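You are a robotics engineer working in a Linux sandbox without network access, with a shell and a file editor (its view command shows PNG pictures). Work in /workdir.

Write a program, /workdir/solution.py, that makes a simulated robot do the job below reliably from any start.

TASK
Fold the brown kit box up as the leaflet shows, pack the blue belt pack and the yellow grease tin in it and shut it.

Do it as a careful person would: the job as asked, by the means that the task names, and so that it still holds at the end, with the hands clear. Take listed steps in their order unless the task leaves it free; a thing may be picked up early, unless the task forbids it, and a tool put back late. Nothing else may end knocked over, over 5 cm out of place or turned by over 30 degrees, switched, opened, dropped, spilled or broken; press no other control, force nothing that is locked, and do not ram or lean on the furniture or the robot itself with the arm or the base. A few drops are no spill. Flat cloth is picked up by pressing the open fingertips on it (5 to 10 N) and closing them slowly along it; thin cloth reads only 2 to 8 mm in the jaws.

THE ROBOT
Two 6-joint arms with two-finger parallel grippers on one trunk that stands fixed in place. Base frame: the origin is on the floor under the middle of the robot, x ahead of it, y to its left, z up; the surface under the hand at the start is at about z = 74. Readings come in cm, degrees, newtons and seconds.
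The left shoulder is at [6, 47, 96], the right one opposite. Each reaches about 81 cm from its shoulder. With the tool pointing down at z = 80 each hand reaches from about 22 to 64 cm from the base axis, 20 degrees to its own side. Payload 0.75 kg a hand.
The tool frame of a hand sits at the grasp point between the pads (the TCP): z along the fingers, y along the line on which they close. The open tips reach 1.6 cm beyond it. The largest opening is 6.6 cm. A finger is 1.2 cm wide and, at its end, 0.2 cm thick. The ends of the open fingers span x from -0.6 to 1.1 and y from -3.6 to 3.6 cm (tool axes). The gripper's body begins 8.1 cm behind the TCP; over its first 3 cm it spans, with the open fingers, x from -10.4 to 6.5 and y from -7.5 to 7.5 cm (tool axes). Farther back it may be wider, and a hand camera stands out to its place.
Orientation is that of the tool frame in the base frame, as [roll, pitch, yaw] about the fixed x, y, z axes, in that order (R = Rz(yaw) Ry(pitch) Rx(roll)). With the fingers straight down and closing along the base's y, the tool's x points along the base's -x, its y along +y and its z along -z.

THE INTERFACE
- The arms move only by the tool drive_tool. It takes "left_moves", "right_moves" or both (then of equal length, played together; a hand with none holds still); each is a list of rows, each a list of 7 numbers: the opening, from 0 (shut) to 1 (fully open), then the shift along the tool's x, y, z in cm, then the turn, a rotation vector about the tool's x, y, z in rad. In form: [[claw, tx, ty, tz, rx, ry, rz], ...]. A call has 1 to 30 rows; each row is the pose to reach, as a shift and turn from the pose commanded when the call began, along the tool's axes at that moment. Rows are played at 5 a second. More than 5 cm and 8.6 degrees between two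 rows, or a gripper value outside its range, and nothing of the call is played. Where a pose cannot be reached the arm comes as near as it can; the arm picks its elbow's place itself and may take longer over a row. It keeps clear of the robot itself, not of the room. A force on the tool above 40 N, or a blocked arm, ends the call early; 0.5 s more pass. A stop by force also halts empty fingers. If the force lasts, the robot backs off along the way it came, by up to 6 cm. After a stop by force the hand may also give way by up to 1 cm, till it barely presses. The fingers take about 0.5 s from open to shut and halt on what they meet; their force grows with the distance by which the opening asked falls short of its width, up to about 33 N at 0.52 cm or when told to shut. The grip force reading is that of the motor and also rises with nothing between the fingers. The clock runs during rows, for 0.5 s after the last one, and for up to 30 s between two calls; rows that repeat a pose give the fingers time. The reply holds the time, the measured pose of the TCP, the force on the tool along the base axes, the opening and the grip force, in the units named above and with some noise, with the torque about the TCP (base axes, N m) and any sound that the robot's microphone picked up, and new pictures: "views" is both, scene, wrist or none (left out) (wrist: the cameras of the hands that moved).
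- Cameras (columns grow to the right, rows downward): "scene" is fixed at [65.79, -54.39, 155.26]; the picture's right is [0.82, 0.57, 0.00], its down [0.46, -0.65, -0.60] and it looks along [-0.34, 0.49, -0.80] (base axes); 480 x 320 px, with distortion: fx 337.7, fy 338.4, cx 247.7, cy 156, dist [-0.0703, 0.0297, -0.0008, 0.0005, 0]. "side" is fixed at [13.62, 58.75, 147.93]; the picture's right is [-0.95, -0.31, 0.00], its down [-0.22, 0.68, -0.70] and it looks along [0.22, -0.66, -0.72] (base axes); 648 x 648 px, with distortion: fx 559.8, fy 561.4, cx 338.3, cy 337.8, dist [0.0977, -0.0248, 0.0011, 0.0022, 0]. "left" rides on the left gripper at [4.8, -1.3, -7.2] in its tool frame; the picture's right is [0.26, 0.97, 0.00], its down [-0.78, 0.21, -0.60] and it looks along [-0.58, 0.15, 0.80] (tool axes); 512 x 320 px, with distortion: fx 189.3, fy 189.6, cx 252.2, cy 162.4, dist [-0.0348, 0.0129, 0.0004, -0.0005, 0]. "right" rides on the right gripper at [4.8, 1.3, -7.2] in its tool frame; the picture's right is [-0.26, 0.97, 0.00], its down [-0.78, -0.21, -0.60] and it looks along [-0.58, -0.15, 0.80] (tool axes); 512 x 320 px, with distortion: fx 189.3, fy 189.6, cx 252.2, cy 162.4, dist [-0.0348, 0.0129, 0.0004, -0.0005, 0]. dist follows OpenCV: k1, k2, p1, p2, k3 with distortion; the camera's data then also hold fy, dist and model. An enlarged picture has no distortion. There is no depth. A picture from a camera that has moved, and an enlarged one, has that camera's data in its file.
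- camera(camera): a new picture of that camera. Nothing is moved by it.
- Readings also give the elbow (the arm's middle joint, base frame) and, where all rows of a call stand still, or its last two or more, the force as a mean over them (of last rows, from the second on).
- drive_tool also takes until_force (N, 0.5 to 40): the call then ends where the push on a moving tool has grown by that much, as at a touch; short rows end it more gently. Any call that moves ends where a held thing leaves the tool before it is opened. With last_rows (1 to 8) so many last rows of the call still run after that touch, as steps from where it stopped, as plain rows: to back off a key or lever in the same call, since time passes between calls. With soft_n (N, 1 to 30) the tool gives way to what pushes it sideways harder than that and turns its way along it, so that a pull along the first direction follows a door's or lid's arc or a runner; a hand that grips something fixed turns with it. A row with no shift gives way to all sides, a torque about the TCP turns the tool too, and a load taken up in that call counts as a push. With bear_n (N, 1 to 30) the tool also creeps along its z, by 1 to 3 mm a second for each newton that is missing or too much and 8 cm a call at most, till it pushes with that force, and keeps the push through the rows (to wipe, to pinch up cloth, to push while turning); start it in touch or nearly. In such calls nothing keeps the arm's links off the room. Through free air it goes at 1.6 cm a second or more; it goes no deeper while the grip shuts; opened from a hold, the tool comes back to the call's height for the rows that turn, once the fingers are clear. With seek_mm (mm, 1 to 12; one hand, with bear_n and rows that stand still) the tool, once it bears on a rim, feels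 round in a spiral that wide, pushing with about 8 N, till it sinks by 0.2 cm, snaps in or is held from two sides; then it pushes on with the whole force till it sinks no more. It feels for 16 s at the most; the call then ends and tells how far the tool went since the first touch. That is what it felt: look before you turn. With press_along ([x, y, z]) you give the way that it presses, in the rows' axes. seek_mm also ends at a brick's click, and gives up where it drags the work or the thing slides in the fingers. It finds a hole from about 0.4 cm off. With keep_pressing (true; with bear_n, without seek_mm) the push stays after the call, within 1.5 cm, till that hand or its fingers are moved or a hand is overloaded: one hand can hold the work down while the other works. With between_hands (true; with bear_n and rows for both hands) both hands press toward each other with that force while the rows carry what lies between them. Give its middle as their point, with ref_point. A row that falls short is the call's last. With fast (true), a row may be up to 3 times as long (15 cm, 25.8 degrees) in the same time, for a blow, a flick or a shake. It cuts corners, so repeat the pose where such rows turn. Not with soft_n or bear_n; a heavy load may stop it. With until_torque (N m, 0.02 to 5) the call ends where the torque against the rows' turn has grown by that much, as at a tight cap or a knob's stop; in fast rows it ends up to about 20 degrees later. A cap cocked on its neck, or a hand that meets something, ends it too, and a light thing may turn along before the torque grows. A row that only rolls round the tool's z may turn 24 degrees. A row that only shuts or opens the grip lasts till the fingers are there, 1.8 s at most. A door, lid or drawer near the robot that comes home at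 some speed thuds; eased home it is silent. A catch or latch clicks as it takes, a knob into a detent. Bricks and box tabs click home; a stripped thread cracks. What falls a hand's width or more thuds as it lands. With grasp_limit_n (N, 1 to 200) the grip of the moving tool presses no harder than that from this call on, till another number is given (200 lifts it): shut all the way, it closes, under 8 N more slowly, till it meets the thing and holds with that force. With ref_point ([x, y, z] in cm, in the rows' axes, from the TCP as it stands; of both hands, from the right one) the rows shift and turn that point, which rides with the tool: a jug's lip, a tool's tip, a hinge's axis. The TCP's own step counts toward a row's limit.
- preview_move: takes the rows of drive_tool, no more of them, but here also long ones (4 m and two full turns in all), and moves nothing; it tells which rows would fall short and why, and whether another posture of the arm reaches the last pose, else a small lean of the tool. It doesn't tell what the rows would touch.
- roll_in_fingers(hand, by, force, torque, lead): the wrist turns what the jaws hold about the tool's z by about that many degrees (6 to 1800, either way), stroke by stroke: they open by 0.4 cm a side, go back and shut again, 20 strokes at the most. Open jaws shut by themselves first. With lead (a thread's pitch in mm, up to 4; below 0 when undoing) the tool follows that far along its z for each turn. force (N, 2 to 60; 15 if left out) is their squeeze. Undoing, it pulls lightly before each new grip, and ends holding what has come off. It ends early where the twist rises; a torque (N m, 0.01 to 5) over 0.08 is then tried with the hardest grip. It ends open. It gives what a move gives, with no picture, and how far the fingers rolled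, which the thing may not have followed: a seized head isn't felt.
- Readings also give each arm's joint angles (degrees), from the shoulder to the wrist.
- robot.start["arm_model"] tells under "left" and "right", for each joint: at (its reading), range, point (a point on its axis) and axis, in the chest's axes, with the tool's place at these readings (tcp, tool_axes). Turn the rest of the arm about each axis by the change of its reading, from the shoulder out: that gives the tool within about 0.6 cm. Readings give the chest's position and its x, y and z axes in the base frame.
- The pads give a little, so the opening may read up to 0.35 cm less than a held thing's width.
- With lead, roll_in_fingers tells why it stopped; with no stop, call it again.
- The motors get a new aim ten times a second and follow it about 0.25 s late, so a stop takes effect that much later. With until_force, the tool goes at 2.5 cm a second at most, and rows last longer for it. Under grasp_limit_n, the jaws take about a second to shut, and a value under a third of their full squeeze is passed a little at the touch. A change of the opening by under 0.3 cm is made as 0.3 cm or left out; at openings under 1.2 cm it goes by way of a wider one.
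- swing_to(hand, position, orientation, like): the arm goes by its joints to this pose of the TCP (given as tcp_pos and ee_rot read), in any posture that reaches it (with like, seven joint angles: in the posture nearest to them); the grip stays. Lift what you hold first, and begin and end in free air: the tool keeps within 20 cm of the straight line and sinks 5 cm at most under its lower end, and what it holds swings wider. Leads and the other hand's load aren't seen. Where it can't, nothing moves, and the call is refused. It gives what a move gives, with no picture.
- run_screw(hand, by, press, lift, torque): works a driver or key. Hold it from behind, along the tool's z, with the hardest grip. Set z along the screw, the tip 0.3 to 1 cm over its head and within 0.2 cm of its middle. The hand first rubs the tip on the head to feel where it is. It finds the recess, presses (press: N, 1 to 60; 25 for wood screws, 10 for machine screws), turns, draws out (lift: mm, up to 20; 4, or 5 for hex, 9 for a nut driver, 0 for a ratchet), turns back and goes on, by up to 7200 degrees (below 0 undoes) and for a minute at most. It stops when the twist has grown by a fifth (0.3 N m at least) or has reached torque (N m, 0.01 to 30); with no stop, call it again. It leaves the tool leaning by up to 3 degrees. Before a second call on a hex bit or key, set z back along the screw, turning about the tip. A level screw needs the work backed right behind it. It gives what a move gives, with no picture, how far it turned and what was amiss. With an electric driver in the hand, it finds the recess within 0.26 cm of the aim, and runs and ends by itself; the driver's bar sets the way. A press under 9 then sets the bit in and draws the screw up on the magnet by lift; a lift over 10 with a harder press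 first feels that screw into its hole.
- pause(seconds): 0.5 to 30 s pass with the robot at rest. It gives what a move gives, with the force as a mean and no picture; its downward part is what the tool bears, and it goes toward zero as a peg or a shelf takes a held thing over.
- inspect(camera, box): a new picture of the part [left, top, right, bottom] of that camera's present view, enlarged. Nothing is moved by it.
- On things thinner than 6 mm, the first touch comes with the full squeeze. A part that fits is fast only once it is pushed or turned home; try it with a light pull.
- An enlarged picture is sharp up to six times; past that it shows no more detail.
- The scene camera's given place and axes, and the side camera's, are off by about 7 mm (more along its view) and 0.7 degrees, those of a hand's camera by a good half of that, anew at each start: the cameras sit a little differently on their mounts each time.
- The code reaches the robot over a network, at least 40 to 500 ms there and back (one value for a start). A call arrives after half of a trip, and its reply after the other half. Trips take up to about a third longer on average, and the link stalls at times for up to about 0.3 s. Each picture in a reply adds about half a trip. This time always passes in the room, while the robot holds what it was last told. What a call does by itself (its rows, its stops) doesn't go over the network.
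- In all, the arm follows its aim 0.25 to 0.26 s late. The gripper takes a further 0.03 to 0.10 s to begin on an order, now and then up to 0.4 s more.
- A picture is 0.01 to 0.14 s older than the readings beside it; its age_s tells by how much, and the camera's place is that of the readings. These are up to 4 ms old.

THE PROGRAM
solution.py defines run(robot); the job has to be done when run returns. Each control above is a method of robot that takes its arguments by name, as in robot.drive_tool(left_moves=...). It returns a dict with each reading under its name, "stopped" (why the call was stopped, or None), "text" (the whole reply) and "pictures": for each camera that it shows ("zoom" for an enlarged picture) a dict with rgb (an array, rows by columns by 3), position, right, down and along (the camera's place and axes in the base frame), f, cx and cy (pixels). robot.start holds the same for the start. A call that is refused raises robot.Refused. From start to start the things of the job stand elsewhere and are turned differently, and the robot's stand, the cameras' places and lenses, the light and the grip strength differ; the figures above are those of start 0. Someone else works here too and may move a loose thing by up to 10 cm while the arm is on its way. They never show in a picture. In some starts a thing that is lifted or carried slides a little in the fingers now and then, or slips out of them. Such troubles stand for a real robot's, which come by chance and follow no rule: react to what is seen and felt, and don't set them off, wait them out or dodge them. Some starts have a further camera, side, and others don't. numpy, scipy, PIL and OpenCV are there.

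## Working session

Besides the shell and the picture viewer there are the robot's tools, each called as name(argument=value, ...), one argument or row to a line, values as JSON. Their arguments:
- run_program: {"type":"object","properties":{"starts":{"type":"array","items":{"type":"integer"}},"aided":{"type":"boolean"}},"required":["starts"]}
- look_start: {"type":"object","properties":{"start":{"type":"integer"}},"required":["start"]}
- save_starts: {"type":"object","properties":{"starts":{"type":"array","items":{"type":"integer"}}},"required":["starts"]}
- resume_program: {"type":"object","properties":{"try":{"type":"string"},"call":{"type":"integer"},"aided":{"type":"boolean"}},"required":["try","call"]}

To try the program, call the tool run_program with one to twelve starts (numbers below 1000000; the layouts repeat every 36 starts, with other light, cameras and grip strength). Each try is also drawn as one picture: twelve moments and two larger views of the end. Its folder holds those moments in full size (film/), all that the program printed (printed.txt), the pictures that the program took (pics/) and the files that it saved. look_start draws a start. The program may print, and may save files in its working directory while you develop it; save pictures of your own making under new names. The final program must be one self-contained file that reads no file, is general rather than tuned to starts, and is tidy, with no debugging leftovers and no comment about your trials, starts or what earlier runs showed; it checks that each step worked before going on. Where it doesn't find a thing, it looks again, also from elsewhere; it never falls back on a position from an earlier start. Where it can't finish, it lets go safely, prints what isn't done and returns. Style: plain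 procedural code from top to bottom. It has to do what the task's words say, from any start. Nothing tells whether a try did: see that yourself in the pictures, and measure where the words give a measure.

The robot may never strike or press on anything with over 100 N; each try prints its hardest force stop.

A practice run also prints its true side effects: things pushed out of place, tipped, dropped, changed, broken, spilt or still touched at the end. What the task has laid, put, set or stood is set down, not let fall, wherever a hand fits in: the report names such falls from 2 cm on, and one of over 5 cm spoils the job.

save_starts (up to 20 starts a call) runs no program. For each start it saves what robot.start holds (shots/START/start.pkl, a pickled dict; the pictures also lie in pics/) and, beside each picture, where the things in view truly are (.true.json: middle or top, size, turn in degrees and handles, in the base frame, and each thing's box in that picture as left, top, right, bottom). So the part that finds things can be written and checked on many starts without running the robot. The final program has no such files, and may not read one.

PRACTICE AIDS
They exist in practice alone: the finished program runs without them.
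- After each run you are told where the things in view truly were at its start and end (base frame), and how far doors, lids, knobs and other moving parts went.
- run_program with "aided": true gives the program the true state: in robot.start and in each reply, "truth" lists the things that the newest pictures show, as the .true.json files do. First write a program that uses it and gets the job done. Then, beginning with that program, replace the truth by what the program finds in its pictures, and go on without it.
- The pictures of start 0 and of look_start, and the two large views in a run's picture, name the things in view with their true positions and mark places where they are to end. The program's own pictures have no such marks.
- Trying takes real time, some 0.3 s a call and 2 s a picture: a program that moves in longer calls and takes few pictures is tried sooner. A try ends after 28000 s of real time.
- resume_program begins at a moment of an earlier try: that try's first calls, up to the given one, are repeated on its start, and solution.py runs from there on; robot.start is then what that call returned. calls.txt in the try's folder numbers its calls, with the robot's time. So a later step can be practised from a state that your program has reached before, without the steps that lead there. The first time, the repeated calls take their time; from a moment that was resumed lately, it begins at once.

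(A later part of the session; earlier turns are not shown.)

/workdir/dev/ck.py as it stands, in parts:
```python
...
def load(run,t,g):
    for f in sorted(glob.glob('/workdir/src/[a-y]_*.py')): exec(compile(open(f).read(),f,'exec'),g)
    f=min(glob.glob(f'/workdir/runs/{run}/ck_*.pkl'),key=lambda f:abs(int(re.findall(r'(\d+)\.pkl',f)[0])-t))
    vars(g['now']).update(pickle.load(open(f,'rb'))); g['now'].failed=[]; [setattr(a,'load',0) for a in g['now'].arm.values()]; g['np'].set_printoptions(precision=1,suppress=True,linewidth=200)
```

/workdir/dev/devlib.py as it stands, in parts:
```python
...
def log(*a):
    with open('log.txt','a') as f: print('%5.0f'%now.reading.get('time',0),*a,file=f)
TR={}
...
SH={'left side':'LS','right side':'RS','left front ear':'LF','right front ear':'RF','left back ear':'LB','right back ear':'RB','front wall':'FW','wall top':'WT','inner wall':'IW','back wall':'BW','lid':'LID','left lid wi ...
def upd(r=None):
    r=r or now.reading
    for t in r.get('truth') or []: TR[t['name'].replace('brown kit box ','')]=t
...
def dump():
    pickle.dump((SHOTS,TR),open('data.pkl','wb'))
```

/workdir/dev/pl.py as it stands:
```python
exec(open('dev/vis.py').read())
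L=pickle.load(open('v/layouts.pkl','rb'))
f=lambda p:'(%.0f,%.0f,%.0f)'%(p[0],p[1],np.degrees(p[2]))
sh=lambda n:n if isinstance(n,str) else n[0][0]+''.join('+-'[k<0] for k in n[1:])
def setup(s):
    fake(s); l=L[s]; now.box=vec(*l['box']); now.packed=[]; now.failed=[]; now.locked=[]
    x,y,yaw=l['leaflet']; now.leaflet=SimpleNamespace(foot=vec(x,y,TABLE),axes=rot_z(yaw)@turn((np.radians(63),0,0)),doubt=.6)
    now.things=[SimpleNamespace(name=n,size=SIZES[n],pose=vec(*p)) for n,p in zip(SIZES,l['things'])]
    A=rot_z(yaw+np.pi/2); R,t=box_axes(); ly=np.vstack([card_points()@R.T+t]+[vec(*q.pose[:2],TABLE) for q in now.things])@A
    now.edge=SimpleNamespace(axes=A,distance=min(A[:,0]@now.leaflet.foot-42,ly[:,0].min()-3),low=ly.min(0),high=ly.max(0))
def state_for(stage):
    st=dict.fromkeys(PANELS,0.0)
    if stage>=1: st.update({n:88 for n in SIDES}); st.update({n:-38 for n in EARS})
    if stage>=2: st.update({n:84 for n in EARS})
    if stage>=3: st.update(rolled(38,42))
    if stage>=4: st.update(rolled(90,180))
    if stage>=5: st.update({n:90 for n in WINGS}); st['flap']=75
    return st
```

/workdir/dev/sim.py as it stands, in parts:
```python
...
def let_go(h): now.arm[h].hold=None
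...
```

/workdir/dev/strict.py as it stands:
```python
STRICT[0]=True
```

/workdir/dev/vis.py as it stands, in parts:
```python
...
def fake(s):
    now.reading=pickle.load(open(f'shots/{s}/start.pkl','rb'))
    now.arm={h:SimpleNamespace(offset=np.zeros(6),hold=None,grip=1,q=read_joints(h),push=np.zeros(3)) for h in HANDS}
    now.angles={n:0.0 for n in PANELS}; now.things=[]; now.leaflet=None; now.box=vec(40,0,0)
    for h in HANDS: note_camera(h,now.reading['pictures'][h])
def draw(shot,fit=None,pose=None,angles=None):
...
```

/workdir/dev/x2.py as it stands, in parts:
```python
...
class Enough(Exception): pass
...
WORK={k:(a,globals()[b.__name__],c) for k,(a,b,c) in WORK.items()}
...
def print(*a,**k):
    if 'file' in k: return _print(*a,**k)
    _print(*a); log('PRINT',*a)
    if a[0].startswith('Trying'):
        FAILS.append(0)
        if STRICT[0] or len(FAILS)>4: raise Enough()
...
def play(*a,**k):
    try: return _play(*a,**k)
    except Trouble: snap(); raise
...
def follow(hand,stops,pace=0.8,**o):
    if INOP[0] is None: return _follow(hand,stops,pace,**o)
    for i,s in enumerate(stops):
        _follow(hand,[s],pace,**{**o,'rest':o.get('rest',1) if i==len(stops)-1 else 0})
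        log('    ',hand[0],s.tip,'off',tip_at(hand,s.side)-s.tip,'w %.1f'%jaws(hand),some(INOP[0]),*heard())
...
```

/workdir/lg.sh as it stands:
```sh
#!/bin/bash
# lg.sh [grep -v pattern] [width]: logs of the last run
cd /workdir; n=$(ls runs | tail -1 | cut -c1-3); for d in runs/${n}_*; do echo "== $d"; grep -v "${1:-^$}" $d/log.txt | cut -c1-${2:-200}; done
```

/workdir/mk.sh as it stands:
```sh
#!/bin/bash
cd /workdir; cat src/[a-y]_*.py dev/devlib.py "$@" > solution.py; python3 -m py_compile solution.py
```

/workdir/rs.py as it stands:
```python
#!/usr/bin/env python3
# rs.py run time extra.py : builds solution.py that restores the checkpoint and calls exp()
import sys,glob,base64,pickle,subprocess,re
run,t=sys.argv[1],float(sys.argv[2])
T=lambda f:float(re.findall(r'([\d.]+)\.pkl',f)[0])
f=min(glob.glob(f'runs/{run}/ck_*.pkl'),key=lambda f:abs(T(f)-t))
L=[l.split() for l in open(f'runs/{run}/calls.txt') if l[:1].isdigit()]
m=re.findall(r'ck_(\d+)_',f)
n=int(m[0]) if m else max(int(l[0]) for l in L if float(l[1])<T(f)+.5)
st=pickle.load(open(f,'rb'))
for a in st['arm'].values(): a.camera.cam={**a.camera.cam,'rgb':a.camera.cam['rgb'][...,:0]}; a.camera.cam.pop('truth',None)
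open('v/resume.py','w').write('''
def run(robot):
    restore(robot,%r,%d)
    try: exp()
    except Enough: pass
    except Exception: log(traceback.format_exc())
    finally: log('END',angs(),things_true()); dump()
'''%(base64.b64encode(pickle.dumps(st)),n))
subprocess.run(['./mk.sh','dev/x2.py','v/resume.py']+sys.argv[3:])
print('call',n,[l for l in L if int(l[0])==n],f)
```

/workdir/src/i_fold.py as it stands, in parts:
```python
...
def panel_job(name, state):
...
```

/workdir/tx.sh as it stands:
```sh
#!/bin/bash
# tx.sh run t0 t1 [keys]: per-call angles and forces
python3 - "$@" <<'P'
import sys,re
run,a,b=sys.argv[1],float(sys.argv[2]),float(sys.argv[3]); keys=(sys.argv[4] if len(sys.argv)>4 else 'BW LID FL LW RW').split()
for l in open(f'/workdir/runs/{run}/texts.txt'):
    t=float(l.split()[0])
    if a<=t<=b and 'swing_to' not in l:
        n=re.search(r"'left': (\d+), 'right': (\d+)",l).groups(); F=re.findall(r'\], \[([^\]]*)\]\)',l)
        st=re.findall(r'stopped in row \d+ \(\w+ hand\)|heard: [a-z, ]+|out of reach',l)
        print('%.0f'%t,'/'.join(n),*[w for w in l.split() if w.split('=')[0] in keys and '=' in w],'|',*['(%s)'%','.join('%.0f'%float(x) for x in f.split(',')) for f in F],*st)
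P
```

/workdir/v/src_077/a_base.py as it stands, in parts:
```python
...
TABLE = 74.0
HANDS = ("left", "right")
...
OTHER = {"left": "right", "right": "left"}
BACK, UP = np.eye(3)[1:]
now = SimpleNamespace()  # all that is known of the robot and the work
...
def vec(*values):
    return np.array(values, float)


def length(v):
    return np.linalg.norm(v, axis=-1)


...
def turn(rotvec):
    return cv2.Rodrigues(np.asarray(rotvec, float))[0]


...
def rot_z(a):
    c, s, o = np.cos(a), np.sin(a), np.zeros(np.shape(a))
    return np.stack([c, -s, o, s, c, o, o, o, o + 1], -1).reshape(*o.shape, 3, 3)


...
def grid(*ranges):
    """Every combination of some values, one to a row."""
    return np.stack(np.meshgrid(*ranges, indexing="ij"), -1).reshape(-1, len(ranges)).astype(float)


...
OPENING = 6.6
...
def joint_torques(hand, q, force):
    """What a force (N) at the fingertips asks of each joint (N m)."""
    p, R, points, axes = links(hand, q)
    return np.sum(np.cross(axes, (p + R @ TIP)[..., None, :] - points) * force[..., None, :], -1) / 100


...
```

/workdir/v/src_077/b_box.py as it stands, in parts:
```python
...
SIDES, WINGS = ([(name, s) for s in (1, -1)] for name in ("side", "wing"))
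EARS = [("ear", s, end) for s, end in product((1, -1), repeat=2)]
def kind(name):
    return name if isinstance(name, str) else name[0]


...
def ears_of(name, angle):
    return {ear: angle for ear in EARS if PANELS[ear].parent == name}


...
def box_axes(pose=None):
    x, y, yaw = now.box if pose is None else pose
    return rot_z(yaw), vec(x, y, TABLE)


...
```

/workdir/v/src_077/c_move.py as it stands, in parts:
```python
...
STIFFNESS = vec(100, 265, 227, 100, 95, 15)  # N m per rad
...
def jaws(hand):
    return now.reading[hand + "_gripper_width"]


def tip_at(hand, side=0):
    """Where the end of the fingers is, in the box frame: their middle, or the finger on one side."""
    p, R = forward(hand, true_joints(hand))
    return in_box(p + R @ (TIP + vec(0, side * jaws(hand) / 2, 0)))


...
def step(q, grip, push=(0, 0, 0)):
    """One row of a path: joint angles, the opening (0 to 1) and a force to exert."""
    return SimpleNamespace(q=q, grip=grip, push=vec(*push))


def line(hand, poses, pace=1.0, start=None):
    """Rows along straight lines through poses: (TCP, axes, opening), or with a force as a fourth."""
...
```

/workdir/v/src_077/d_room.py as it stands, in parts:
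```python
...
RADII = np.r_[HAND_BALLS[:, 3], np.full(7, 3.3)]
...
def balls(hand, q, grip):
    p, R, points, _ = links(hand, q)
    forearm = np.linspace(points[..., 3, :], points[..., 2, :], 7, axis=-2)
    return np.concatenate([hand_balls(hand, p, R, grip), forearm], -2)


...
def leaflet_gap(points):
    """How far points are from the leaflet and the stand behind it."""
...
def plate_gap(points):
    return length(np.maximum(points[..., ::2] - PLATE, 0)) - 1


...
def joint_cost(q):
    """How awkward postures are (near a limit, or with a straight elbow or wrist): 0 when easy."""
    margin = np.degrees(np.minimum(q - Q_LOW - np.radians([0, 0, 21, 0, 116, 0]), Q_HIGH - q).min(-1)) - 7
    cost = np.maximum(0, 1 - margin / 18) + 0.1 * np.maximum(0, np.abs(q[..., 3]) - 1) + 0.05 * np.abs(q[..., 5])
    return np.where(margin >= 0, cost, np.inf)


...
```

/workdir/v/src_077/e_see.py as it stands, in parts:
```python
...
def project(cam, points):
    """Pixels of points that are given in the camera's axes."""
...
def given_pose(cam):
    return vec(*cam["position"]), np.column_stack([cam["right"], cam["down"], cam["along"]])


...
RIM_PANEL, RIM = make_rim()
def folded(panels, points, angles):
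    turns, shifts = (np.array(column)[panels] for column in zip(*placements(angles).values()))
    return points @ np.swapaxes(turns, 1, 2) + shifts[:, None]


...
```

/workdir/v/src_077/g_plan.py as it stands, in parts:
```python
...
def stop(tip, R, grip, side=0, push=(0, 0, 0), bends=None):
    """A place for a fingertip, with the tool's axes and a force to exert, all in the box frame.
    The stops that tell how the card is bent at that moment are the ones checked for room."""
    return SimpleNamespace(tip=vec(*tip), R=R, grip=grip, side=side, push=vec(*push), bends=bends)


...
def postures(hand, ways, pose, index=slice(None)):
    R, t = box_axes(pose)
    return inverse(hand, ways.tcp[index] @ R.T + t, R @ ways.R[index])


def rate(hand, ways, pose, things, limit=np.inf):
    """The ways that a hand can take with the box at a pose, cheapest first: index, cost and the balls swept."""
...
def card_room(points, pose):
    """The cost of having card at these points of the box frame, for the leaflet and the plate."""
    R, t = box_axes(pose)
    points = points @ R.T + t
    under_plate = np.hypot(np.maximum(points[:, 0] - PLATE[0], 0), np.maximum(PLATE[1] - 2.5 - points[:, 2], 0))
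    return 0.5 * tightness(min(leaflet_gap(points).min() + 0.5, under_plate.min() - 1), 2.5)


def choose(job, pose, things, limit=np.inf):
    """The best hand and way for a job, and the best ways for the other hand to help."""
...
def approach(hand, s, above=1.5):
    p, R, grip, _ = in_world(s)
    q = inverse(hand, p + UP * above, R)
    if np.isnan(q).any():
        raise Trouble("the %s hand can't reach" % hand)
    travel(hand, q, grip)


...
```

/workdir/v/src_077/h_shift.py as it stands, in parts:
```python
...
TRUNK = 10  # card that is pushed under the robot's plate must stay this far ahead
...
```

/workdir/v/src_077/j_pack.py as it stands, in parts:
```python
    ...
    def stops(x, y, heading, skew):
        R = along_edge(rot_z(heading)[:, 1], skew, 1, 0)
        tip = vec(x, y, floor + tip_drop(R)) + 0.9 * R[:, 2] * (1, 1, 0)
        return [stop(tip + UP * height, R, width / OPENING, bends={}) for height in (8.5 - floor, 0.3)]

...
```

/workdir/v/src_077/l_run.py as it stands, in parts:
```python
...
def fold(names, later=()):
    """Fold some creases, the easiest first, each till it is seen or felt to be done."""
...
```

View /workdir/start0/pics/000_scene.png

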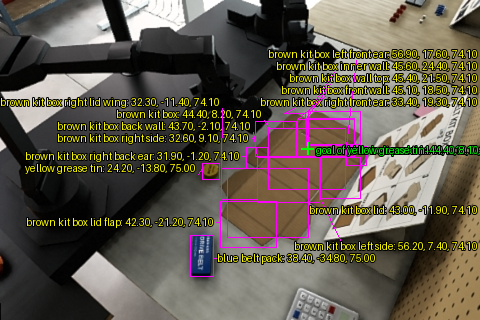

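```bash
cd /workdir; cat > dev/maps.py <<'E'
import sys,os
os.environ['OMP_NUM_THREADS']='1'; os.environ['OPENBLAS_NUM_THREADS']='1'
exec(open('dev/pl.py').read())
cv2.setNumThreads(1)
setup(25); now.things=[]
for h in HANDS: now.arm[h].load=0; now.arm[h].hold=None
xl=float(sys.argv[1]); now.leaflet.foot=vec(xl,5,TABLE); now.leaflet.axes=rot_z(-np.pi/2)@turn((np.radians(63),0,0))
now.edge=SimpleNamespace(axes=np.eye(3),distance=17)
J=[(n,0) for n in SIDES]+[(n,1) for n in EARS]+[('top',2),('front',3)]+[(n,4) for n in WINGS+['flap']]+[('lid',5)]
X,Y,A=np.arange(24,52,3),np.arange(-24,21,4),np.arange(-60,61,15)
out={}
for n,st in J:
    now.angles=state_for(st); t0=time.process_time(); job=WORK[kind(n)][0](n,now.angles); t1=time.process_time()
    C=np.full((len(X),len(Y),len(A)),np.inf)
    rim=folded(RIM_PANEL,RIM,now.angles)[::2,0]
    for i,j,k in np.ndindex(C.shape):
        pose=vec(X[i],Y[j],np.radians(A[k])); R,t=box_axes(pose); P=rim@R.T+t
        if leaflet_gap(P).min()<1 or P[:,0].min()<TRUNK: continue
        p=choose(job,pose,[],4)
        if p.hand: C[i,j,k]=p.cost
    out[n]=C; i,j,k=np.unravel_index(C.argmin(),C.shape)
    print(sh(n),'make %.1f map %.1f'%(t1-t0,time.process_time()-t1),'n<2',(C<2).sum(),'n<2.6',(C<2.6).sum(),'n<4',(C<4).sum(),'best %.1f'%C.min(),X[i],Y[j],A[k],flush=True)
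pickle.dump((X,Y,A,out),open('v/maps_%d.pkl'%xl,'wb'))
E
(python3 dev/maps.py 54 > v/m54.txt &  python3 dev/maps.py 66 > v/m66.txt; wait); cat v/m54.txt v/m66.txt
```

```text
s+ make 0.4 map 11.3 n<2 34 n<2.6 81 n<4 115 best 1.3 30 -8 -15
s- make 0.4 map 0.7 n<2 0 n<2.6 0 n<4 2 best 2.9 36 -20 30
e++ make 0.7 map 2.8 n<2 62 n<2.6 78 n<4 94 best 0.7 36 4 15
e+- make 0.7 map 2.7 n<2 74 n<2.6 91 n<4 103 best 0.8 33 -8 0
e-+ make 0.5 map 1.0 n<2 16 n<2.6 23 n<4 28 best 1.1 39 8 0
e-- make 0.5 map 1.4 n<2 33 n<2.6 37 n<4 41 best 0.6 36 4 15
top make 0.9 map 4.0 n<2 111 n<2.6 115 n<4 119 best 0.3 36 0 15
front make 0.6 map 6.2 n<2 0 n<2.6 0 n<4 19 best 2.8 36 -4 0
w+ make 0.6 map 23.8 n<2 25 n<2.6 86 n<4 146 best 1.7 24 -20 -45
w- make 0.5 map 4.0 n<2 5 n<2.6 26 n<4 42 best 1.7 24 -16 -45
flap make 0.4 map 21.9 n<2 5 n<2.6 77 n<4 140 best 1.7 42 -16 15
lid make 0.1 map 0.4 n<2 20 n<2.6 22 n<4 24 best 0.6 39 12 -15
s+ make 0.4 map 24.4 n<2 192 n<2.6 309 n<4 385 best 1.0 33 -4 -60
s- make 0.3 map 27.2 n<2 97 n<2.6 184 n<4 247 best 1.2 36 -4 -45
e++ make 0.7 map 7.0 n<2 143 n<2.6 176 n<4 234 best 0.7 39 0 45
e+- make 0.7 map 7.1 n<2 169 n<2.6 201 n<4 224 best 0.7 36 -4 -30
e-+ make 0.6 map 7.7 n<2 161 n<2.6 182 n<4 224 best 0.6 36 4 -15
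e-- make 0.6 map 6.1 n<2 155 n<2.6 163 n<4 172 best 0.6 36 4 15
top make 0.9 map 9.9 n<2 293 n<2.6 308 n<4 326 best 0.3 36 -4 30
front make 0.5 map 10.3 n<2 5 n<2.6 18 n<4 90 best 1.5 42 0 -15
w+ make 0.6 map 35.7 n<2 149 n<2.6 289 n<4 366 best 1.0 48 -8 60
w- make 0.6 map 31.2 n<2 76 n<2.6 178 n<4 237 best 1.0 51 -8 60
flap make 0.3 map 46.0 n<2 37 n<2.6 231 n<4 380 best 1.5 42 -20 0
lid make 0.1 map 1.1 n<2 55 n<2.6 61 n<4 67 best 0.5 39 8 -15
```

```bash
cd /workdir; cat > v/q1.py <<'E'
exec(open('dev/pl.py').read())
setup(25); now.things=[]
for h in HANDS: now.arm[h].load=0; now.arm[h].hold=None
xl=54; now.leaflet.foot=vec(xl,5,TABLE); now.leaflet.axes=rot_z(-np.pi/2)@turn((np.radians(63),0,0))
now.edge=SimpleNamespace(axes=np.eye(3),distance=17)
now.angles=state_for(0); now.angles.update({('side',1):88,**ears_of(('side',1),-38)})
job=panel_job(('side',-1),now.angles)
for pose in [(38.5,0,0),(38.5,-6,0),(38.5,6,0),(38.5,-12,0),(38,0,10),(37,-8,20),(38,-8,10),(37,0,-8)]:
    pose=vec(pose[0],pose[1],np.radians(pose[2])); R,t=box_axes(pose)
    print(f(pose),'card',card_room(job.card,pose).round(2))
    for hand in HANDS:
        ways=job.work; q=postures(hand,ways,pose); jc=joint_cost(q).max(1); sw=balls(hand,q,ways.grip)
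        pg=(plate_gap(sw)-RADII).min((1,2)); lg=(leaflet_gap(sw)-RADII).min((1,2))
        k=np.argmax(length(ways.push[0])); told=balls(hand,q[:,k]+joint_torques(hand,q[:,k],ways.push[:,k]@R.T)/STIFFNESS,ways.grip[:,k]); tg=(plate_gap(told)-RADII).min(-1)
        ok=np.isfinite(jc)&np.isfinite(ways.costs[hand])
        i,c,_=rate(hand,ways,pose,[])
        hi,hc,_=rate(OTHER[hand],job.helps[0][0],pose,[])
        print('  ',hand,'cardok',np.isfinite(ways.costs[hand]).sum(),'joint ok',ok.sum(),'plate max %.1f told max %.1f leaf max %.1f'%(pg[ok].max(initial=-9),tg[ok].max(initial=-9),lg[ok].max(initial=-9)),'rated',len(i),c[:3].round(2),'holds',len(hi),hc[:2].round(2))
    p=choose(job,pose,[]); print('  ->',p.hand,round(p.cost,2))
E
python3 v/q1.py; python3 - <<'E'
import pickle,numpy as np
for xl in (54,66):
  X,Y,A,out=pickle.load(open('/workdir/v/maps_%d.pkl'%xl,'rb'))
  for n in [('side',-1),('ear',-1,1),'front',('wing',-1),'lid']:
    C=out[n]; print(xl,n,'   rows x; cols y',Y[0],'..',Y[-1],'; blocks yaw',A[1:-1])
    for i in range(len(X)):
        if np.isfinite(C[i,:,1:-1]).any(): print(X[i],' | '.join(''.join('.' if not np.isfinite(c) else '%d'%min(9,c*2) for c in C[i,:,k]) for k in range(1,len(A)-1)))
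E
```

```text
(38,0,0) card 0.04
   left cardok 208 joint ok 59 plate max -0.1 told max 4.7 leaf max 14.1 rated 0 [] holds 1385 [0.14 0.14]
   right cardok 208 joint ok 59 plate max -0.1 told max 4.7 leaf max 14.1 rated 0 [] holds 1410 [0.14 0.14]
  -> None inf
(38,-6,0) card 0.04
   left cardok 208 joint ok 44 plate max -0.1 told max 5.2 leaf max 14.1 rated 0 [] holds 1939 [0.   0.03]
   right cardok 208 joint ok 70 plate max -0.1 told max 4.2 leaf max 14.1 rated 0 [] holds 880 [0.45 0.46]
  -> None inf
(38,6,0) card 0.04
   left cardok 208 joint ok 70 plate max -0.1 told max 4.2 leaf max 14.1 rated 0 [] holds 834 [0.43 0.44]
   right cardok 208 joint ok 44 plate max -0.1 told max 5.2 leaf max 14.1 rated 0 [] holds 1937 [0.   0.03]
  -> None inf
(38,-12,0) card 0.04
   left cardok 208 joint ok 18 plate max -0.2 told max 5.4 leaf max 14.1 rated 0 [] holds 2411 [0. 0.]
   right cardok 208 joint ok 84 plate max -0.1 told max 3.7 leaf max 14.1 rated 0 [] holds 347 [0.65 0.69]
  -> None inf
(38,0,10) card 0.25
   left cardok 208 joint ok 36 plate max -0.1 told max 5.3 leaf max 15.0 rated 0 [] holds 1464 [0.13 0.16]
   right cardok 208 joint ok 86 plate max 1.6 told max 4.8 leaf max 15.0 rated 25 [1.66 2.04 2.06] holds 1402 [0.13 0.14]
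  -> right 3.42
(37,-8,20) card 0.43
   left cardok 208 joint ok 26 plate max -1.0 told max 4.9 leaf max 16.5 rated 0 [] holds 2300 [0.01 0.02]
   right cardok 208 joint ok 136 plate max 3.3 told max 5.9 leaf max 16.5 rated 36 [1.   1.1  1.13] holds 726 [0.41 0.42]
  -> right 3.24
(38,-8,10) card 0.09
   left cardok 208 joint ok 20 plate max -0.6 told max 5.0 leaf max 15.1 rated 0 [] holds 2185 [0.01 0.01]
   right cardok 208 joint ok 108 plate max 1.6 told max 4.4 leaf max 15.1 rated 25 [1.41 1.77 1.78] holds 675 [0.5  0.53]
  -> right 3.43
(37,0,-8) card 0.76
   left cardok 208 joint ok 75 plate max 0.1 told max 3.3 leaf max 15.8 rated 2 [3.12 4.27] holds 1493 [0.13 0.13]
   right cardok 208 joint ok 36 plate max -1.0 told max 4.1 leaf max 15.8 rated 0 [] holds 1493 [0.13 0.14]
  -> left 5.19
54 ('side', -1)    rows x; cols y -24 .. 20 ; blocks yaw [-45 -30 -15   0  15  30  45]
33 ............ | ...........7 | ............ | ............ | ............ | ............ | ............
36 ............ | ............ | ............ | ............ | ............ | .5.......... | ............
54 ('ear', -1, 1)    rows x; cols y -24 .. 20 ; blocks yaw [-45 -30 -15   0  15  30  45]
30 ............ | ..........34 | ............ | ............ | ............ | ............ | ............
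33 ............ | ...........4 | ...332222345 | ............ | ............ | ............ | ............
36 ............ | ............ | ..........24 | ....43334456 | ............ | ............ | ............
39 ............ | ............ | ............ | ........2233 | ..76........ | ............ | ............
54 front    rows x; cols y -24 .. 20 ; blocks yaw [-45 -30 -15   0  15  30  45]
36 ............ | ............ | ............ | ...6656..... | ...777.7.... | ......7766.. | ............
39 ............ | ............ | ............ | ............ | ....666..... | ......7767.. | ............
54 ('wing', -1)    rows x; cols y -24 .. 20 ; blocks yaw [-45 -30 -15   0  15  30  45]
24 44333456.... | 44444567.... | ............ | ............ | ............ | ............ | ............
27 ............ | 4344457..... | ............ | ............ | ............ | ............ | ............
30 ............ | ............ | 555667...... | ............ | ............ | ............ | ............
33 ............ | ............ | 4545667..... | ............ | ............ | ............ | ............
42 ............ | ............ | ............ | ............ | 545......... | ............ | ............
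45 ............ | ............ | ............ | ............ | ............ | 3........... | 4...........
54 lid    rows x; cols y -24 .. 20 ; blocks yaw [-45 -30 -15   0  15  30  45]
30 ...........6 | ......322344 | ............ | ............ | ............ | ............ | ............
33 ............ | .........223 | .......3.333 | ............ | ............ | ............ | ............
36 ............ | ...........3 | ......2.2222 | ............ | ............ | ............ | ............
39 ............ | ............ | .........112 | ............ | ............ | ............ | ............
42 ............ | ............ | ............ | ...........5 | ............ | ............ | ............
66 ('side', -1)    rows x; cols y -24 .. 20 ; blocks yaw [-45 -30 -15   0  15  30  45]
30 ..5443334455 | ............ | ............ | ............ | ............ | ............ | ............
33 ..4433333344 | ..6454445567 | ............ | ............ | ............ | ............ | ............
36 ..4332223334 | ..4332333345 | ..66677677.. | ............ | ...76666666. | .5433333334. | ............
39 ............ | ..4332223445 | ..4434445566 | ....77677... | .6555433334. | .5433222344. | .433322233..
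42 ............ | ..........56 | ..6444334467 | ..543334455. | .6643333344. | .654333344.. | .443332334..
45 ............ | ............ | ...54444446. | ...5444445.. | ..65443445.. | ..54333344.. | .55443344...
48 ............ | ............ | ............ | ...6555556.. | ...6........ | ............ | ............
66 ('ear', -1, 1)    rows x; cols y -24 .. 20 ; blocks yaw [-45 -30 -15   0  15  30  45]
30 ...653332344 | ...322222334 | ............ | ............ | ............ | ............ | ............
33 ...432222334 | ...332222234 | ...332222345 | ............ | ............ | ............ | ............
36 ....32111223 | ...321111123 | ...311111224 | ....43334456 | ............ | ............ | ............
39 ............ | ....21111223 | ....21111223 | ....21111233 | ..7633233444 | ............ | ............
42 ............ | ..........23 | ....21112233 | ....22111223 | ...662222235 | ..655322347. | ..5555445...
45 ............ | ............ | .....222223. | .....211223. | ....73222335 | ..665633457. | .76556766...
48 ............ | ............ | ..........3. | .....322223. | ......32235. | ............ | ............
51 ............ | ............ | ............ | ........335. | ............ | ............ | ............
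66 front    rows x; cols y -24 .. 20 ; blocks yaw [-45 -30 -15   0  15  30  45]
33 ............ | .....7767... | ......77.... | ............ | ............ | ............ | ............
36 ............ | ...755556... | ..764566.... | ...6656..... | ...777.7.... | .....66766.. | ............
39 ............ | ..7654556... | ..754334.... | ...654447... | ....666..... | .....77767.. | ......6666..
42 ............ | ............ | ...54333.... | ...65557.... | ....76..77.. | .......77... | ......777...
45 ............ | ............ | ...75447.... | ....65...... | ........7... | ........7... | ............
66 ('wing', -1)    rows x; cols y -24 .. 20 ; blocks yaw [-45 -30 -15   0  15  30  45]
24 44333456.... | 44444567.... | ............ | ............ | ............ | ............ | ............
27 4443445..... | 4344457..... | ............ | ............ | ............ | ............ | ............
30 5444446..... | 3334466..... | 555667...... | ............ | ............ | ............ | ............
33 .444336..... | 333355...... | 4445567..... | ............ | ............ | ............ | ............
36 .54446...... | 444456...... | 44444....... | ............ | ............ | ............ | ............
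39 ............ | 555556...... | 44455....... | 55555....... | ............ | ............ | ............
42 ............ | ............ | 55556....... | 34445....... | 545556...... | ............ | ............
45 ............ | ............ | 66567....... | 4445........ | 23233....... | 3323356..... | 43333477....
48 ............ | ............ | ............ | 5555........ | 33334....... | 322235...... | 3222235.....
51 ............ | ............ | ............ | ............ | 44456....... | 322334...... | 3222334.....
66 lid    rows x; cols y -24 .. 20 ; blocks yaw [-45 -30 -15   0  15  30  45]
30 ......555666 | .....3222344 | ............ | ............ | ............ | ............ | ............
33 ............ | ......222223 | .......3.333 | ............ | ............ | ............ | ............
36 ............ | ......222233 | ......2.2222 | ............ | ............ | ............ | ............
39 ............ | .......33334 | .......11112 | ............ | ............ | ............ | ............
42 ............ | ......333... | .......11122 | ...........5 | ............ | ............ | ............
45 ............ | ............ | ........1223 | ..........33 | ............ | ............ | ............
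48 ............ | ............ | .........234 | .........22. | ............ | ............ | ............
51 ............ | ............ | .........34. | ..........3. | ............ | ............ | ............
```

```bash
cd /workdir; cat dev/vis.py | head -40; cat > v/q2.py <<'E'
exec(open('dev/pl.py').read())
ims=[]
for s in [0,2,5,9,10,11,15,18,22,26,27,33]:
    st=pickle.load(open(f'shots/{s}/start.pkl','rb')); cam=st['pictures']['scene']
    eye,axes=given_pose(cam)
    P=grid(np.arange(95,-5,-.4),np.arange(50,-90,-.4),(TABLE,))
    px=project(cam,(P-eye)@axes).reshape(250,350,2).astype(np.float32)
    im=cv2.remap(cam['rgb'],px[...,0],px[...,1],cv2.INTER_LINEAR)
    im=(255*(im/255.)**.7).astype(np.uint8).copy()
    for x in (20,40,60): cv2.line(im,(0,int((95-x)/.4)),(350,int((95-x)/.4)),(255,0,0),1)
    for y in (0,-20,-40,-60): cv2.line(im,(int((50-y)/.4),0),(int((50-y)/.4),250),(255,0,0),1)
    cv2.putText(im,str(s),(5,20),0,.7,(255,255,0),2); ims.append(im)
cv2.imwrite('v/a.png',np.vstack([np.hstack(ims[i:i+4]) for i in (0,4,8)])[...,::-1])
E
python3 v/q2.py
```

```text
import pickle,glob,sys,time
for f in sorted(glob.glob('src/[a-y]_*.py')): exec(open(f).read())
np.set_printoptions(precision=2,suppress=True,linewidth=200)
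def fake(s):
    now.reading=pickle.load(open(f'shots/{s}/start.pkl','rb'))
    now.arm={h:SimpleNamespace(offset=np.zeros(6),hold=None,grip=1,q=read_joints(h),push=np.zeros(3)) for h in HANDS}
    now.angles={n:0.0 for n in PANELS}; now.things=[]; now.leaflet=None; now.box=vec(40,0,0)
    for h in HANDS: note_camera(h,now.reading['pictures'][h])
def draw(shot,fit=None,pose=None,angles=None):
    im=np.clip(shot.rgb-8,0,255).astype(np.uint8); im[shot.clear==0]=im[shot.clear==0]//2+np.uint8([0,0,70])
    im=cv2.resize(im,None,fx=2,fy=2)
    R,t=(fit.axes,fit.origin) if fit else box_axes(pose)
    eye=viewpoint(shot)[0]
    _,_,P,_=outline((eye-t)@R,fit.angles if fit else angles or now.angles)
    for u in pixels_of(shot,P@R.T+t):
        if np.abs(u).max()<2000: cv2.circle(im,(int(2*u[0]+1),int(2*u[1]+1)),1,(255,0,0),-1)
    return im
def sheet(ims,cols=3,w=512,name='v/a.png'):
    ims=[cv2.resize(i,(w,w*i.shape[0]//i.shape[1]),interpolation=cv2.INTER_AREA) for i in ims]
    ims+=[0*ims[0]]*(-len(ims)%cols)
    cv2.imwrite(name,np.vstack([np.hstack(ims[i:i+cols]) for i in range(0,len(ims),cols)])[...,::-1])
def load(run):
    import os
    S,TR=pickle.load(open(glob.glob(f'runs/{run}/data.pkl')[0],'rb')); s=int(run.split('start')[1])
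    fake(s%36)
    return S,TR
def redo(x,cal=False):
    hand,cam,qs,grips,box,angles,cals=x
    for h in HANDS:
        now.arm[h].q=qs[h]; now.arm[h].grip=grips[h]
        if cal: now.arm[h].offset,now.arm[h].camera.error=cals[h]
    if cal: now.box=box.copy(); now.angles=dict(angles)
    return develop(hand,cam)
```

View /workdir/v/a.png

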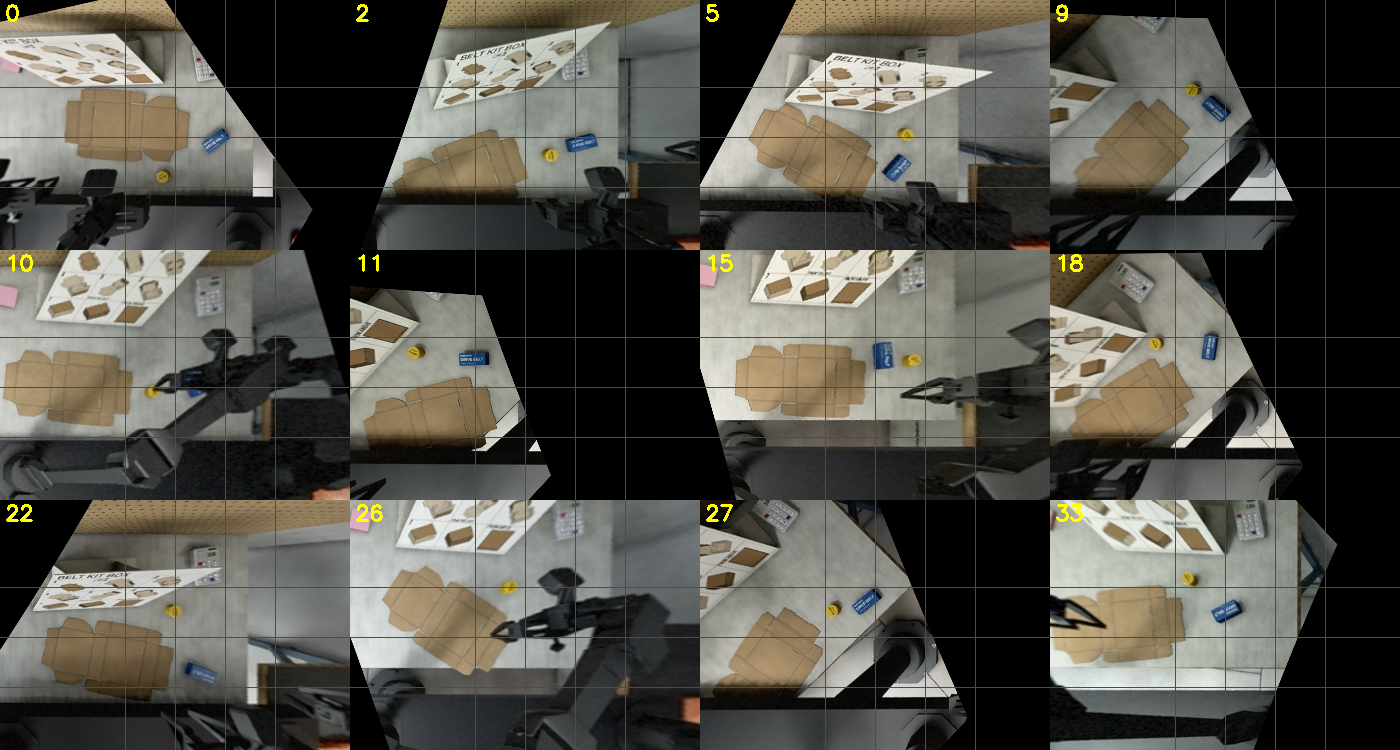

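```bash
cd /workdir; grep -v '^ *[0-9]* *\(prise [5-9]\|leaflet\|seen\)' runs/078_start39/log.txt | tail -14 | cut -c1-170; ./tx.sh 078_start39 850 1000 "FW WT IW LS RS LF RF" | cut -c1-150 | head -70
```

```text
  635 SLIDE to (39,0,-12)
  671   drag (39,0,-13) e(0.0,0.3,0.5)
  671 PLAN front r 1.9 (0,-14.6) (-0.2,0.5) 1 hold (0,5.5) (0.1,-0.7)
  732   read_box failed 42 left front share 0.61 114 [78.   55.   55.   33.95]
  740 FAILED front LS=89/84 RS=89/75 LF=90/92 FW=90/84 WT=23/10 IW=132/10 (39,-1,-12) e(0.0,0.2,-0.1)
  740 PLAN front r 2.4 (0,-9.4) (-0.2,0.5) 1 hold (0,5.5) (0.1,-0.7)
  756 HOLD FAILED
  756 PLAN front r 1.8 (0,-1.1) (-0.4,0.5) 1 hold (0,5.5) (0.1,-0.7)
  776 PRINT Trying again, since a hand was stopped in row 15 (right hand): the force on the tool passed its limit at 41 N (the readings are from after the stop); the comm
  780 PLAN front r 2.5 (0,-4.2) (-0.4,0.5) 1 hold (0,5.5) (0.1,-0.7)
  802 FAILED front RS=90/94 LF=93/92 FW=52/48 WT=14/45 IW=79/49 (38,-2,-13) e(-0.0,0.3,0.4)
  802 PLAN front r 2.5 (0,-10.4) (-0.2,0.5) 1 hold (0,5.5) (0.1,-0.7)
  896 FAILED front LF=90/92 FW=88/66 WT=50/55 IW=105/55 (40,-2,-15) e(0.7,2.2,-0.0)
  896 END LS=91 RS=90 LF=90 RF=90 LB=90 RB=90 FW=88 WT=50 IW=105 BW=1 LID=2 LW=1 FL=1 [([39.9, -28.1, 75.0], -62.0, 0), ([59.2, -22.9, 75.0], 170.0, 0)]
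851 0/4 LS=91 RS=91 LF=90 RF=90 FW=90 WT=69 IW=111 | (-1,0,31) (3,3,-0)
852 0/4 LS=91 RS=91 LF=90 RF=90 FW=90 WT=69 IW=110 | (-0,-2,30) (3,4,-3)
854 0/4 LS=91 RS=91 LF=90 RF=90 FW=90 WT=69 IW=111 | (-1,-0,31) (4,3,-1)
855 0/4 LS=91 RS=91 LF=90 RF=90 FW=90 WT=69 IW=110 | (0,-1,29) (2,3,-2)
857 0/4 LS=91 RS=91 LF=90 RF=90 FW=90 WT=69 IW=111 | (-1,-0,31) (2,3,-1)
858 0/4 LS=91 RS=91 LF=90 RF=90 FW=90 WT=69 IW=108 | (-1,-0,31) (3,4,-3)
860 0/4 LS=91 RS=91 LF=90 RF=90 FW=90 WT=70 IW=110 | (-0,-0,30) (2,2,-0)
862 10/0 LS=91 RS=91 LF=90 RF=90 FW=90 WT=69 IW=111 | (1,-1,-4) (2,2,0)
864 6/0 LS=91 RS=91 LF=90 RF=90 FW=90 WT=69 IW=111 | (-0,-1,2) (2,2,-0)
866 4/0 LS=91 RS=91 LF=90 RF=90 FW=90 WT=69 IW=111 | (-2,-1,-4) (2,2,-0)
868 7/0 LS=91 RS=91 LF=90 RF=90 FW=90 WT=69 IW=111 | (0,-1,7) (2,2,-0)
870 9/0 LS=91 RS=91 LF=90 RF=90 FW=90 WT=69 IW=111 | (1,1,28) (2,3,-0)
872 0/4 LS=91 RS=91 LF=90 RF=90 FW=90 WT=68 IW=109 | (2,-1,27) (4,5,-3)
873 0/4 LS=91 RS=91 LF=90 RF=90 FW=90 WT=69 IW=111 | (-0,-0,29) (2,3,1)
875 0/4 LS=91 RS=91 LF=90 RF=90 FW=90 WT=69 IW=110 | (1,0,29) (1,3,-2)
876 0/4 LS=91 RS=90 LF=90 RF=90 FW=90 WT=69 IW=111 | (0,-0,28) (2,2,0)
878 0/4 LS=91 RS=90 LF=90 RF=90 FW=90 WT=69 IW=110 | (1,-0,28) (3,3,-2)
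879 0/4 LS=91 RS=90 LF=90 RF=90 FW=90 WT=69 IW=111 | (1,0,28) (1,1,0)
881 0/4 LS=91 RS=90 LF=90 RF=90 FW=90 WT=69 IW=110 | (1,0,29) (2,2,-2)
882 0/4 LS=91 RS=90 LF=90 RF=90 FW=90 WT=69 IW=111 | (-0,-1,28) (1,2,0)
884 0/4 LS=91 RS=90 LF=90 RF=90 FW=90 WT=69 IW=110 | (1,-1,29) (-1,-0,-2)
886 0/4 LS=91 RS=90 LF=90 RF=90 FW=90 WT=69 IW=111 | (0,-0,29) (1,1,0)
888 10/0 LS=91 RS=90 LF=90 RF=90 FW=90 WT=69 IW=111 | (0,1,-4) (1,2,-1)
891 0/9 LS=91 RS=90 LF=90 RF=90 FW=89 WT=51 IW=110 | (-1,-0,-3) (-1,0,-4)
892 4/0 LS=91 RS=90 LF=90 RF=90 FW=88 WT=50 IW=107 | (0,-1,-3) (-0,1,-5)
896 13/0 LS=91 RS=90 LF=90 RF=90 FW=88 WT=50 IW=105 | (-2,5,-1) (0,2,-3)
```

```bash
cd /workdir; cat dev/devlib.py | head -60; cat > dev/y9.py <<'E'
def dec():
    upd(now.robot.camera(camera='scene')); a={s:TR[n]['now'] for n,s in SH.items() if n in TR}
    yb=.68*np.sin(np.radians(a['WT']))+5.2*np.sin(np.radians(180-a['WT']-a['IW']))
    return 'FW %.1f WT %.1f IW %.1f yb %.2f'%(a['FW'],a['WT'],a['IW'],yb)
def press_tabs(hand, stops, press):
    presser = OTHER[hand]
    log('press',press.tip,press.R.T,'roller',stops[0].tip,stops[0].R[:,2],dec())
    let_go(presser)
    approach(presser, press)
    aside = tip_at(hand, stops[0].side)[1] - press.tip[1]; log('aside',aside)
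    for shift in (0, 0.35):
        tip = press.tip + (aside + shift) * BACK
        follow(presser, [stop(tip + 1.2 * UP, press.R, 0), stop(tip, press.R, 0, 0, -5 * UP)], 0.5)
        log('shift',shift,tip_at(presser)-tip,dec())
        for width in (0.6,0.9,1.05,1.2,1.35,1.5):
            follow(presser, [stop(tip, press.R, 0, 0, -2*UP)], rest=0)
            play({hand: [step(now.arm[hand].q, width / OPENING)]}, rest=3)
            a=dec()
            follow(presser, [stop(tip, press.R, 0, 0, press.push)], rest=2)
            log('  w',width,'%.2f'%jaws(hand),a,'->',dec(),tip_at(presser)-tip,now.clicks)
            if now.clicks: raise Enough()
        follow(presser, [stop(tip + UP * rise, press.R, 0) for rise in (0, 1.2)], rest=0)
    raise Enough()
def exp():
    fold(['front'],['front'])
E
./rs.py 078_start39 802 dev/y9.py dev/strict.py
```

```text
import pickle, time, os
np.set_printoptions(precision=2, suppress=True, linewidth=220)
def log(*a):
    with open('log.txt','a') as f: print('%5.0f'%now.reading.get('time',0),*a,file=f)
TR={}
KEY={'left side':('side',-1),'right side':('side',1),'left front ear':('ear',-1,-1),'right front ear':('ear',1,-1),'left back ear':('ear',-1,1),'right back ear':('ear',1,1),'front wall':'front','wall top':'top','inner wall':'inner','back wall':'back','lid':'lid','left lid wing':('wing',-1),'right lid wing':('wing',1),'lid flap':'flap'}
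SH={'left side':'LS','right side':'RS','left front ear':'LF','right front ear':'RF','left back ear':'LB','right back ear':'RB','front wall':'FW','wall top':'WT','inner wall':'IW','back wall':'BW','lid':'LID','left lid wing':'LW','right lid wing':'RW','lid flap':'FL'}
def upd(r=None):
    r=r or now.reading
    for t in r.get('truth') or []: TR[t['name'].replace('brown kit box ','')]=t
def angs():
    upd(); return ' '.join(f"{s}={TR[n]['now']:.0f}" for n,s in SH.items() if n in TR and abs(TR[n]['now'])>0.9)
def mine():
    return ' '.join(f"{s}={now.angles[KEY[n]]:.0f}" for n,s in SH.items() if abs(now.angles[KEY[n]])>0.9)
def deg(p): return vec(p[0],p[1],np.degrees(p[2]))
def tbox():
    upd(); b=TR.get('brown kit box'); return b and (b['centre'][:2],b['yaw'],b['tilt'])
def hook(name,before=None,after=None):
    f=globals()[name]
    def g(*a,**k):
        if before: before(*a,**k)
        r=f(*a,**k)
        if after: after(r,*a,**k)
        return r
    g.__name__=name; globals()[name]=g
SHOTS=[]
def _develop(r,hand,cam): SHOTS.append((hand,cam,{h:now.arm[h].q.copy() for h in HANDS},{h:now.arm[h].grip for h in HANDS},now.box.copy(),dict(now.angles),{h:(now.arm[h].offset,now.arm[h].camera.error) for h in HANDS})); r.n=len(SHOTS)-1
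hook('develop',after=_develop)
def _cal(r,fits): pass
hook('calibrate',after=_cal)
def dump():
    pickle.dump((SHOTS,TR),open('data.pkl','wb'))
call 306 [['306', '802.4', 's', 'camera']] runs/078_start39/ck_306_802.pkl
```

resume_program(
  try="078_start39",
  call=306,
  aided=true,
)

```text
start 39: the program ran to its end; ended at 926 s after 86 calls; force stops 1, the hardest at 41 N; side effects: kit box front is still touched; kit box inner is still touched; picture: runs/081_start39/film.png
truly, at the start (base frame, cm): brown kit box middle [39.1, 1.7, 74.1], turned 22.0 degrees; blue belt pack middle [39.9, -28.1, 75.0], turned -62.0 degrees; brown kit box inside top [39.0, 1.9, 74.3], turned 22.0 degrees; yellow grease tin middle [59.2, -22.9, 75.0], turned 170.0 degrees; brown kit box inner wall middle [45.2, -13.3, 74.1], turned to -0.0 degrees (shut 90.0, open 0.0); brown kit box left front ear middle [32.0, -12.2, 74.1], turned to -0.0 degrees (shut 90.0, open 0.0); brown kit box wall top middle [44.1, -10.6, 74.1], turned to -0.0 degrees (shut 90.0, open 0.0); brown kit box front wall middle [43.0, -7.8, 74.1], turned to -0.0 degrees (shut 90.0, open 0.0); brown kit box left back ear middle [24.3, 6.8, 74.1], turned to 0.0 degrees (shut 90.0, open 0.0); brown kit box back wall middle [35.2, 11.3, 74.1], turned to -0.0 degrees (shut 90.0, open 0.0); brown kit box left side middle [28.1, -2.7, 74.1], turned to 0.0 degrees (shut 90.0, open 0.0); brown kit box left lid wing middle [21.4, 16.6, 74.1], turned to 0.0 degrees (shut 90.0, open 0.0); brown kit box lid middle [31.5, 20.4, 74.1], turned to -0.0 degrees (shut 90.0, open 0.0); brown kit box right front ear middle [53.9, -3.3, 74.1], turned to -0.0 degrees (shut 90.0, open 0.0); brown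 kit box right back ear middle [46.1, 15.7, 74.1], turned to 0.0 degrees (shut 90.0, open 0.0); brown kit box right side middle [50.0, 6.2, 74.1], turned to -0.0 degrees (shut 90.0, open 0.0)
truly, at the end (base frame, cm): brown kit box middle [38.3, -2.6, 74.1], turned -23.0 degrees; blue belt pack middle [39.9, -28.1, 75.0], turned -62.0 degrees; brown kit box inside top [38.4, -2.5, 74.3], turned -23.0 degrees; yellow grease tin middle [59.2, -22.9, 75.0], turned 170.0 degrees; brown kit box inner wall middle [35.7, -8.8, 77.2], turned to 110.2 degrees (shut 90.0, open 0.0); brown kit box front wall middle [35.3, -9.7, 76.8], turned to 89.7 degrees (shut 90.0, open 0.0); brown kit box wall top middle [35.4, -9.4, 79.6], turned to 62.9 degrees (shut 90.0, open 0.0); brown kit box right front ear middle [41.1, -11.8, 76.8], turned to 89.6 degrees (shut 90.0, open 0.0); brown kit box left front ear middle [29.8, -7.0, 76.7], turned to 89.6 degrees (shut 90.0, open 0.0); brown kit box left side middle [30.0, 0.9, 76.8], turned to 91.2 degrees (shut 90.0, open 0.0); brown kit box right side middle [46.7, -6.2, 76.8], turned to 90.7 degrees (shut 90.0, open 0.0); brown kit box left back ear middle [35.5, 6.5, 76.7], turned to 90.1 degrees (shut 90.0, open 0.0); brown kit box right back ear middle [46.9, 1.7, 76.8], turned to 89.5 degrees (shut 90.0, open 0.0); brown kit box back wall middle [42.4, 6.9, 74.1], turned to 0.0 degrees (shut 90.0, open 0.0); brown kit box lid middle [46.3, 15.9, 74.1], turned to -0.0 degrees (shut 90.0, open 0.0); brown kit box left lid wing middle [36.5, 20.4, 74.2], turned to 1.1 degrees (shut 90.0, open 0.0)
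truly, parts that move: brown kit box inner wall turns from 90 (shut) to 0 (open) degrees: -0 at the start, -0 to 133.7 on the way, 110.2 at the end; brown kit box left front ear turns from 90 (shut) to 0 (open) degrees: -0 at the start, -0 to 101.6 on the way, 89.6 at the end; brown kit box wall top turns from 90 (shut) to 0 (open) degrees: -0 at the start, -0 to 69 on the way, 62.9 at the end; brown kit box front wall turns from 90 (shut) to 0 (open) degrees: -0 at the start, -0 to 90.6 on the way, 89.7 at the end; brown kit box left back ear turns from 90 (shut) to 0 (open) degrees: 0 at the start, 0 to 90.4 on the way, 90.1 at the end; brown kit box back wall turns from 90 (shut) to 0 (open) degrees: -0 at the start, -1.3 to 0.3 on the way, 0 at the end; brown kit box left side turns from 90 (shut) to 0 (open) degrees: 0 at the start, 0 to 91.5 on the way, 91.2 at the end; brown kit box left lid wing turns from 90 (shut) to 0 (open) degrees: 0 at the start, 0 to 1.3 on the way, 1.1 at the end
```

```bash
cd /workdir; ./lg.sh
```

```text
== runs/081_start39
  802 PLAN front r 1.1 (0,-10.4) (-0.2,0.5) 1 hold (0,5.5) (0.1,-0.7)
  834 press [-7.   -6.95  5.97] [[-0.63 -0.72 -0.3 ]
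 [-0.6   0.69 -0.4 ]
 [ 0.49 -0.07 -0.87]] roller [ 0.   -7.15  0.87] [-0.21  0.   -0.98] FW 90.6 WT 56.2 IW 122.4 yb 0.69
  841 aside -0.13496794501410747
  842 shift 0 [-0.07  0.07  0.08] FW 90.5 WT 59.5 IW 119.9 yb 0.64
  848   w 0.6 0.84 FW 90.5 WT 59.7 IW 119.7 yb 0.64 -> FW 90.5 WT 60.9 IW 118.6 yb 0.64 [-0.03  0.03 -0.03] 0
  855   w 0.9 0.95 FW 90.4 WT 57.7 IW 119.1 yb 0.87 -> FW 90.5 WT 67.8 IW 112.1 yb 0.64 [-0.06 -0.1  -0.2 ] 0
  862   w 1.05 1.10 FW 90.3 WT 63.3 IW 113.4 yb 0.91 -> FW 90.5 WT 68.1 IW 109.8 yb 0.82 [-0.09 -0.17 -0.24] 0
  869   w 1.2 1.33 FW 90.0 WT 66.3 IW 112.1 yb 0.77 -> FW 90.5 WT 68.1 IW 107.2 yb 1.06 [-0.11 -0.15 -0.23] 0
  875   w 1.35 1.48 FW 89.9 WT 63.7 IW 111.6 yb 1.04 -> FW 90.4 WT 68.2 IW 107.1 yb 1.06 [-0.14 -0.14 -0.24] 0
  882   w 1.5 1.48 FW 89.6 WT 65.8 IW 107.9 yb 1.19 -> FW 90.5 WT 68.2 IW 105.5 yb 1.20 [-0.14 -0.14 -0.25] 0
  886 shift 0.35 [ 0.03 -0.15  0.1 ] FW 89.6 WT 61.7 IW 110.3 yb 1.32
  892   w 0.6 0.84 FW 90.4 WT 62.7 IW 117.0 yb 0.63 -> FW 90.3 WT 63.0 IW 116.7 yb 0.63 [ 0.11 -0.17 -0.11] 0
  898   w 0.9 0.91 FW 90.3 WT 63.4 IW 116.0 yb 0.66 -> FW 90.4 WT 69.0 IW 111.0 yb 0.63 [ 0.13 -0.15 -0.14] 0
  904   w 1.05 1.06 FW 90.4 WT 65.3 IW 112.1 yb 0.85 -> FW 90.5 WT 68.6 IW 109.5 yb 0.81 [ 0.12 -0.08 -0.14] 0
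  911   w 1.2 1.06 FW 90.5 WT 66.6 IW 111.3 yb 0.81 -> FW 90.5 WT 68.5 IW 109.8 yb 0.79 [ 0.07 -0.07 -0.14] 0
  917   w 1.35 1.41 FW 90.1 WT 66.1 IW 111.0 yb 0.88 -> FW 90.5 WT 68.7 IW 108.6 yb 0.88 [ 0.12 -0.09 -0.16] 0
  923   w 1.5 1.41 FW 90.5 WT 66.2 IW 109.8 yb 0.98 -> FW 90.5 WT 68.5 IW 107.4 yb 1.00 [ 0.06 -0.07 -0.12] 0
  926 END LS=91 RS=91 LF=90 RF=90 LB=90 RB=90 FW=90 WT=63 IW=110 LW=1 RW=1 [([39.9, -28.1, 75.0], -62.0, 0), ([59.2, -22.9, 75.0], 170.0, 0)]
```

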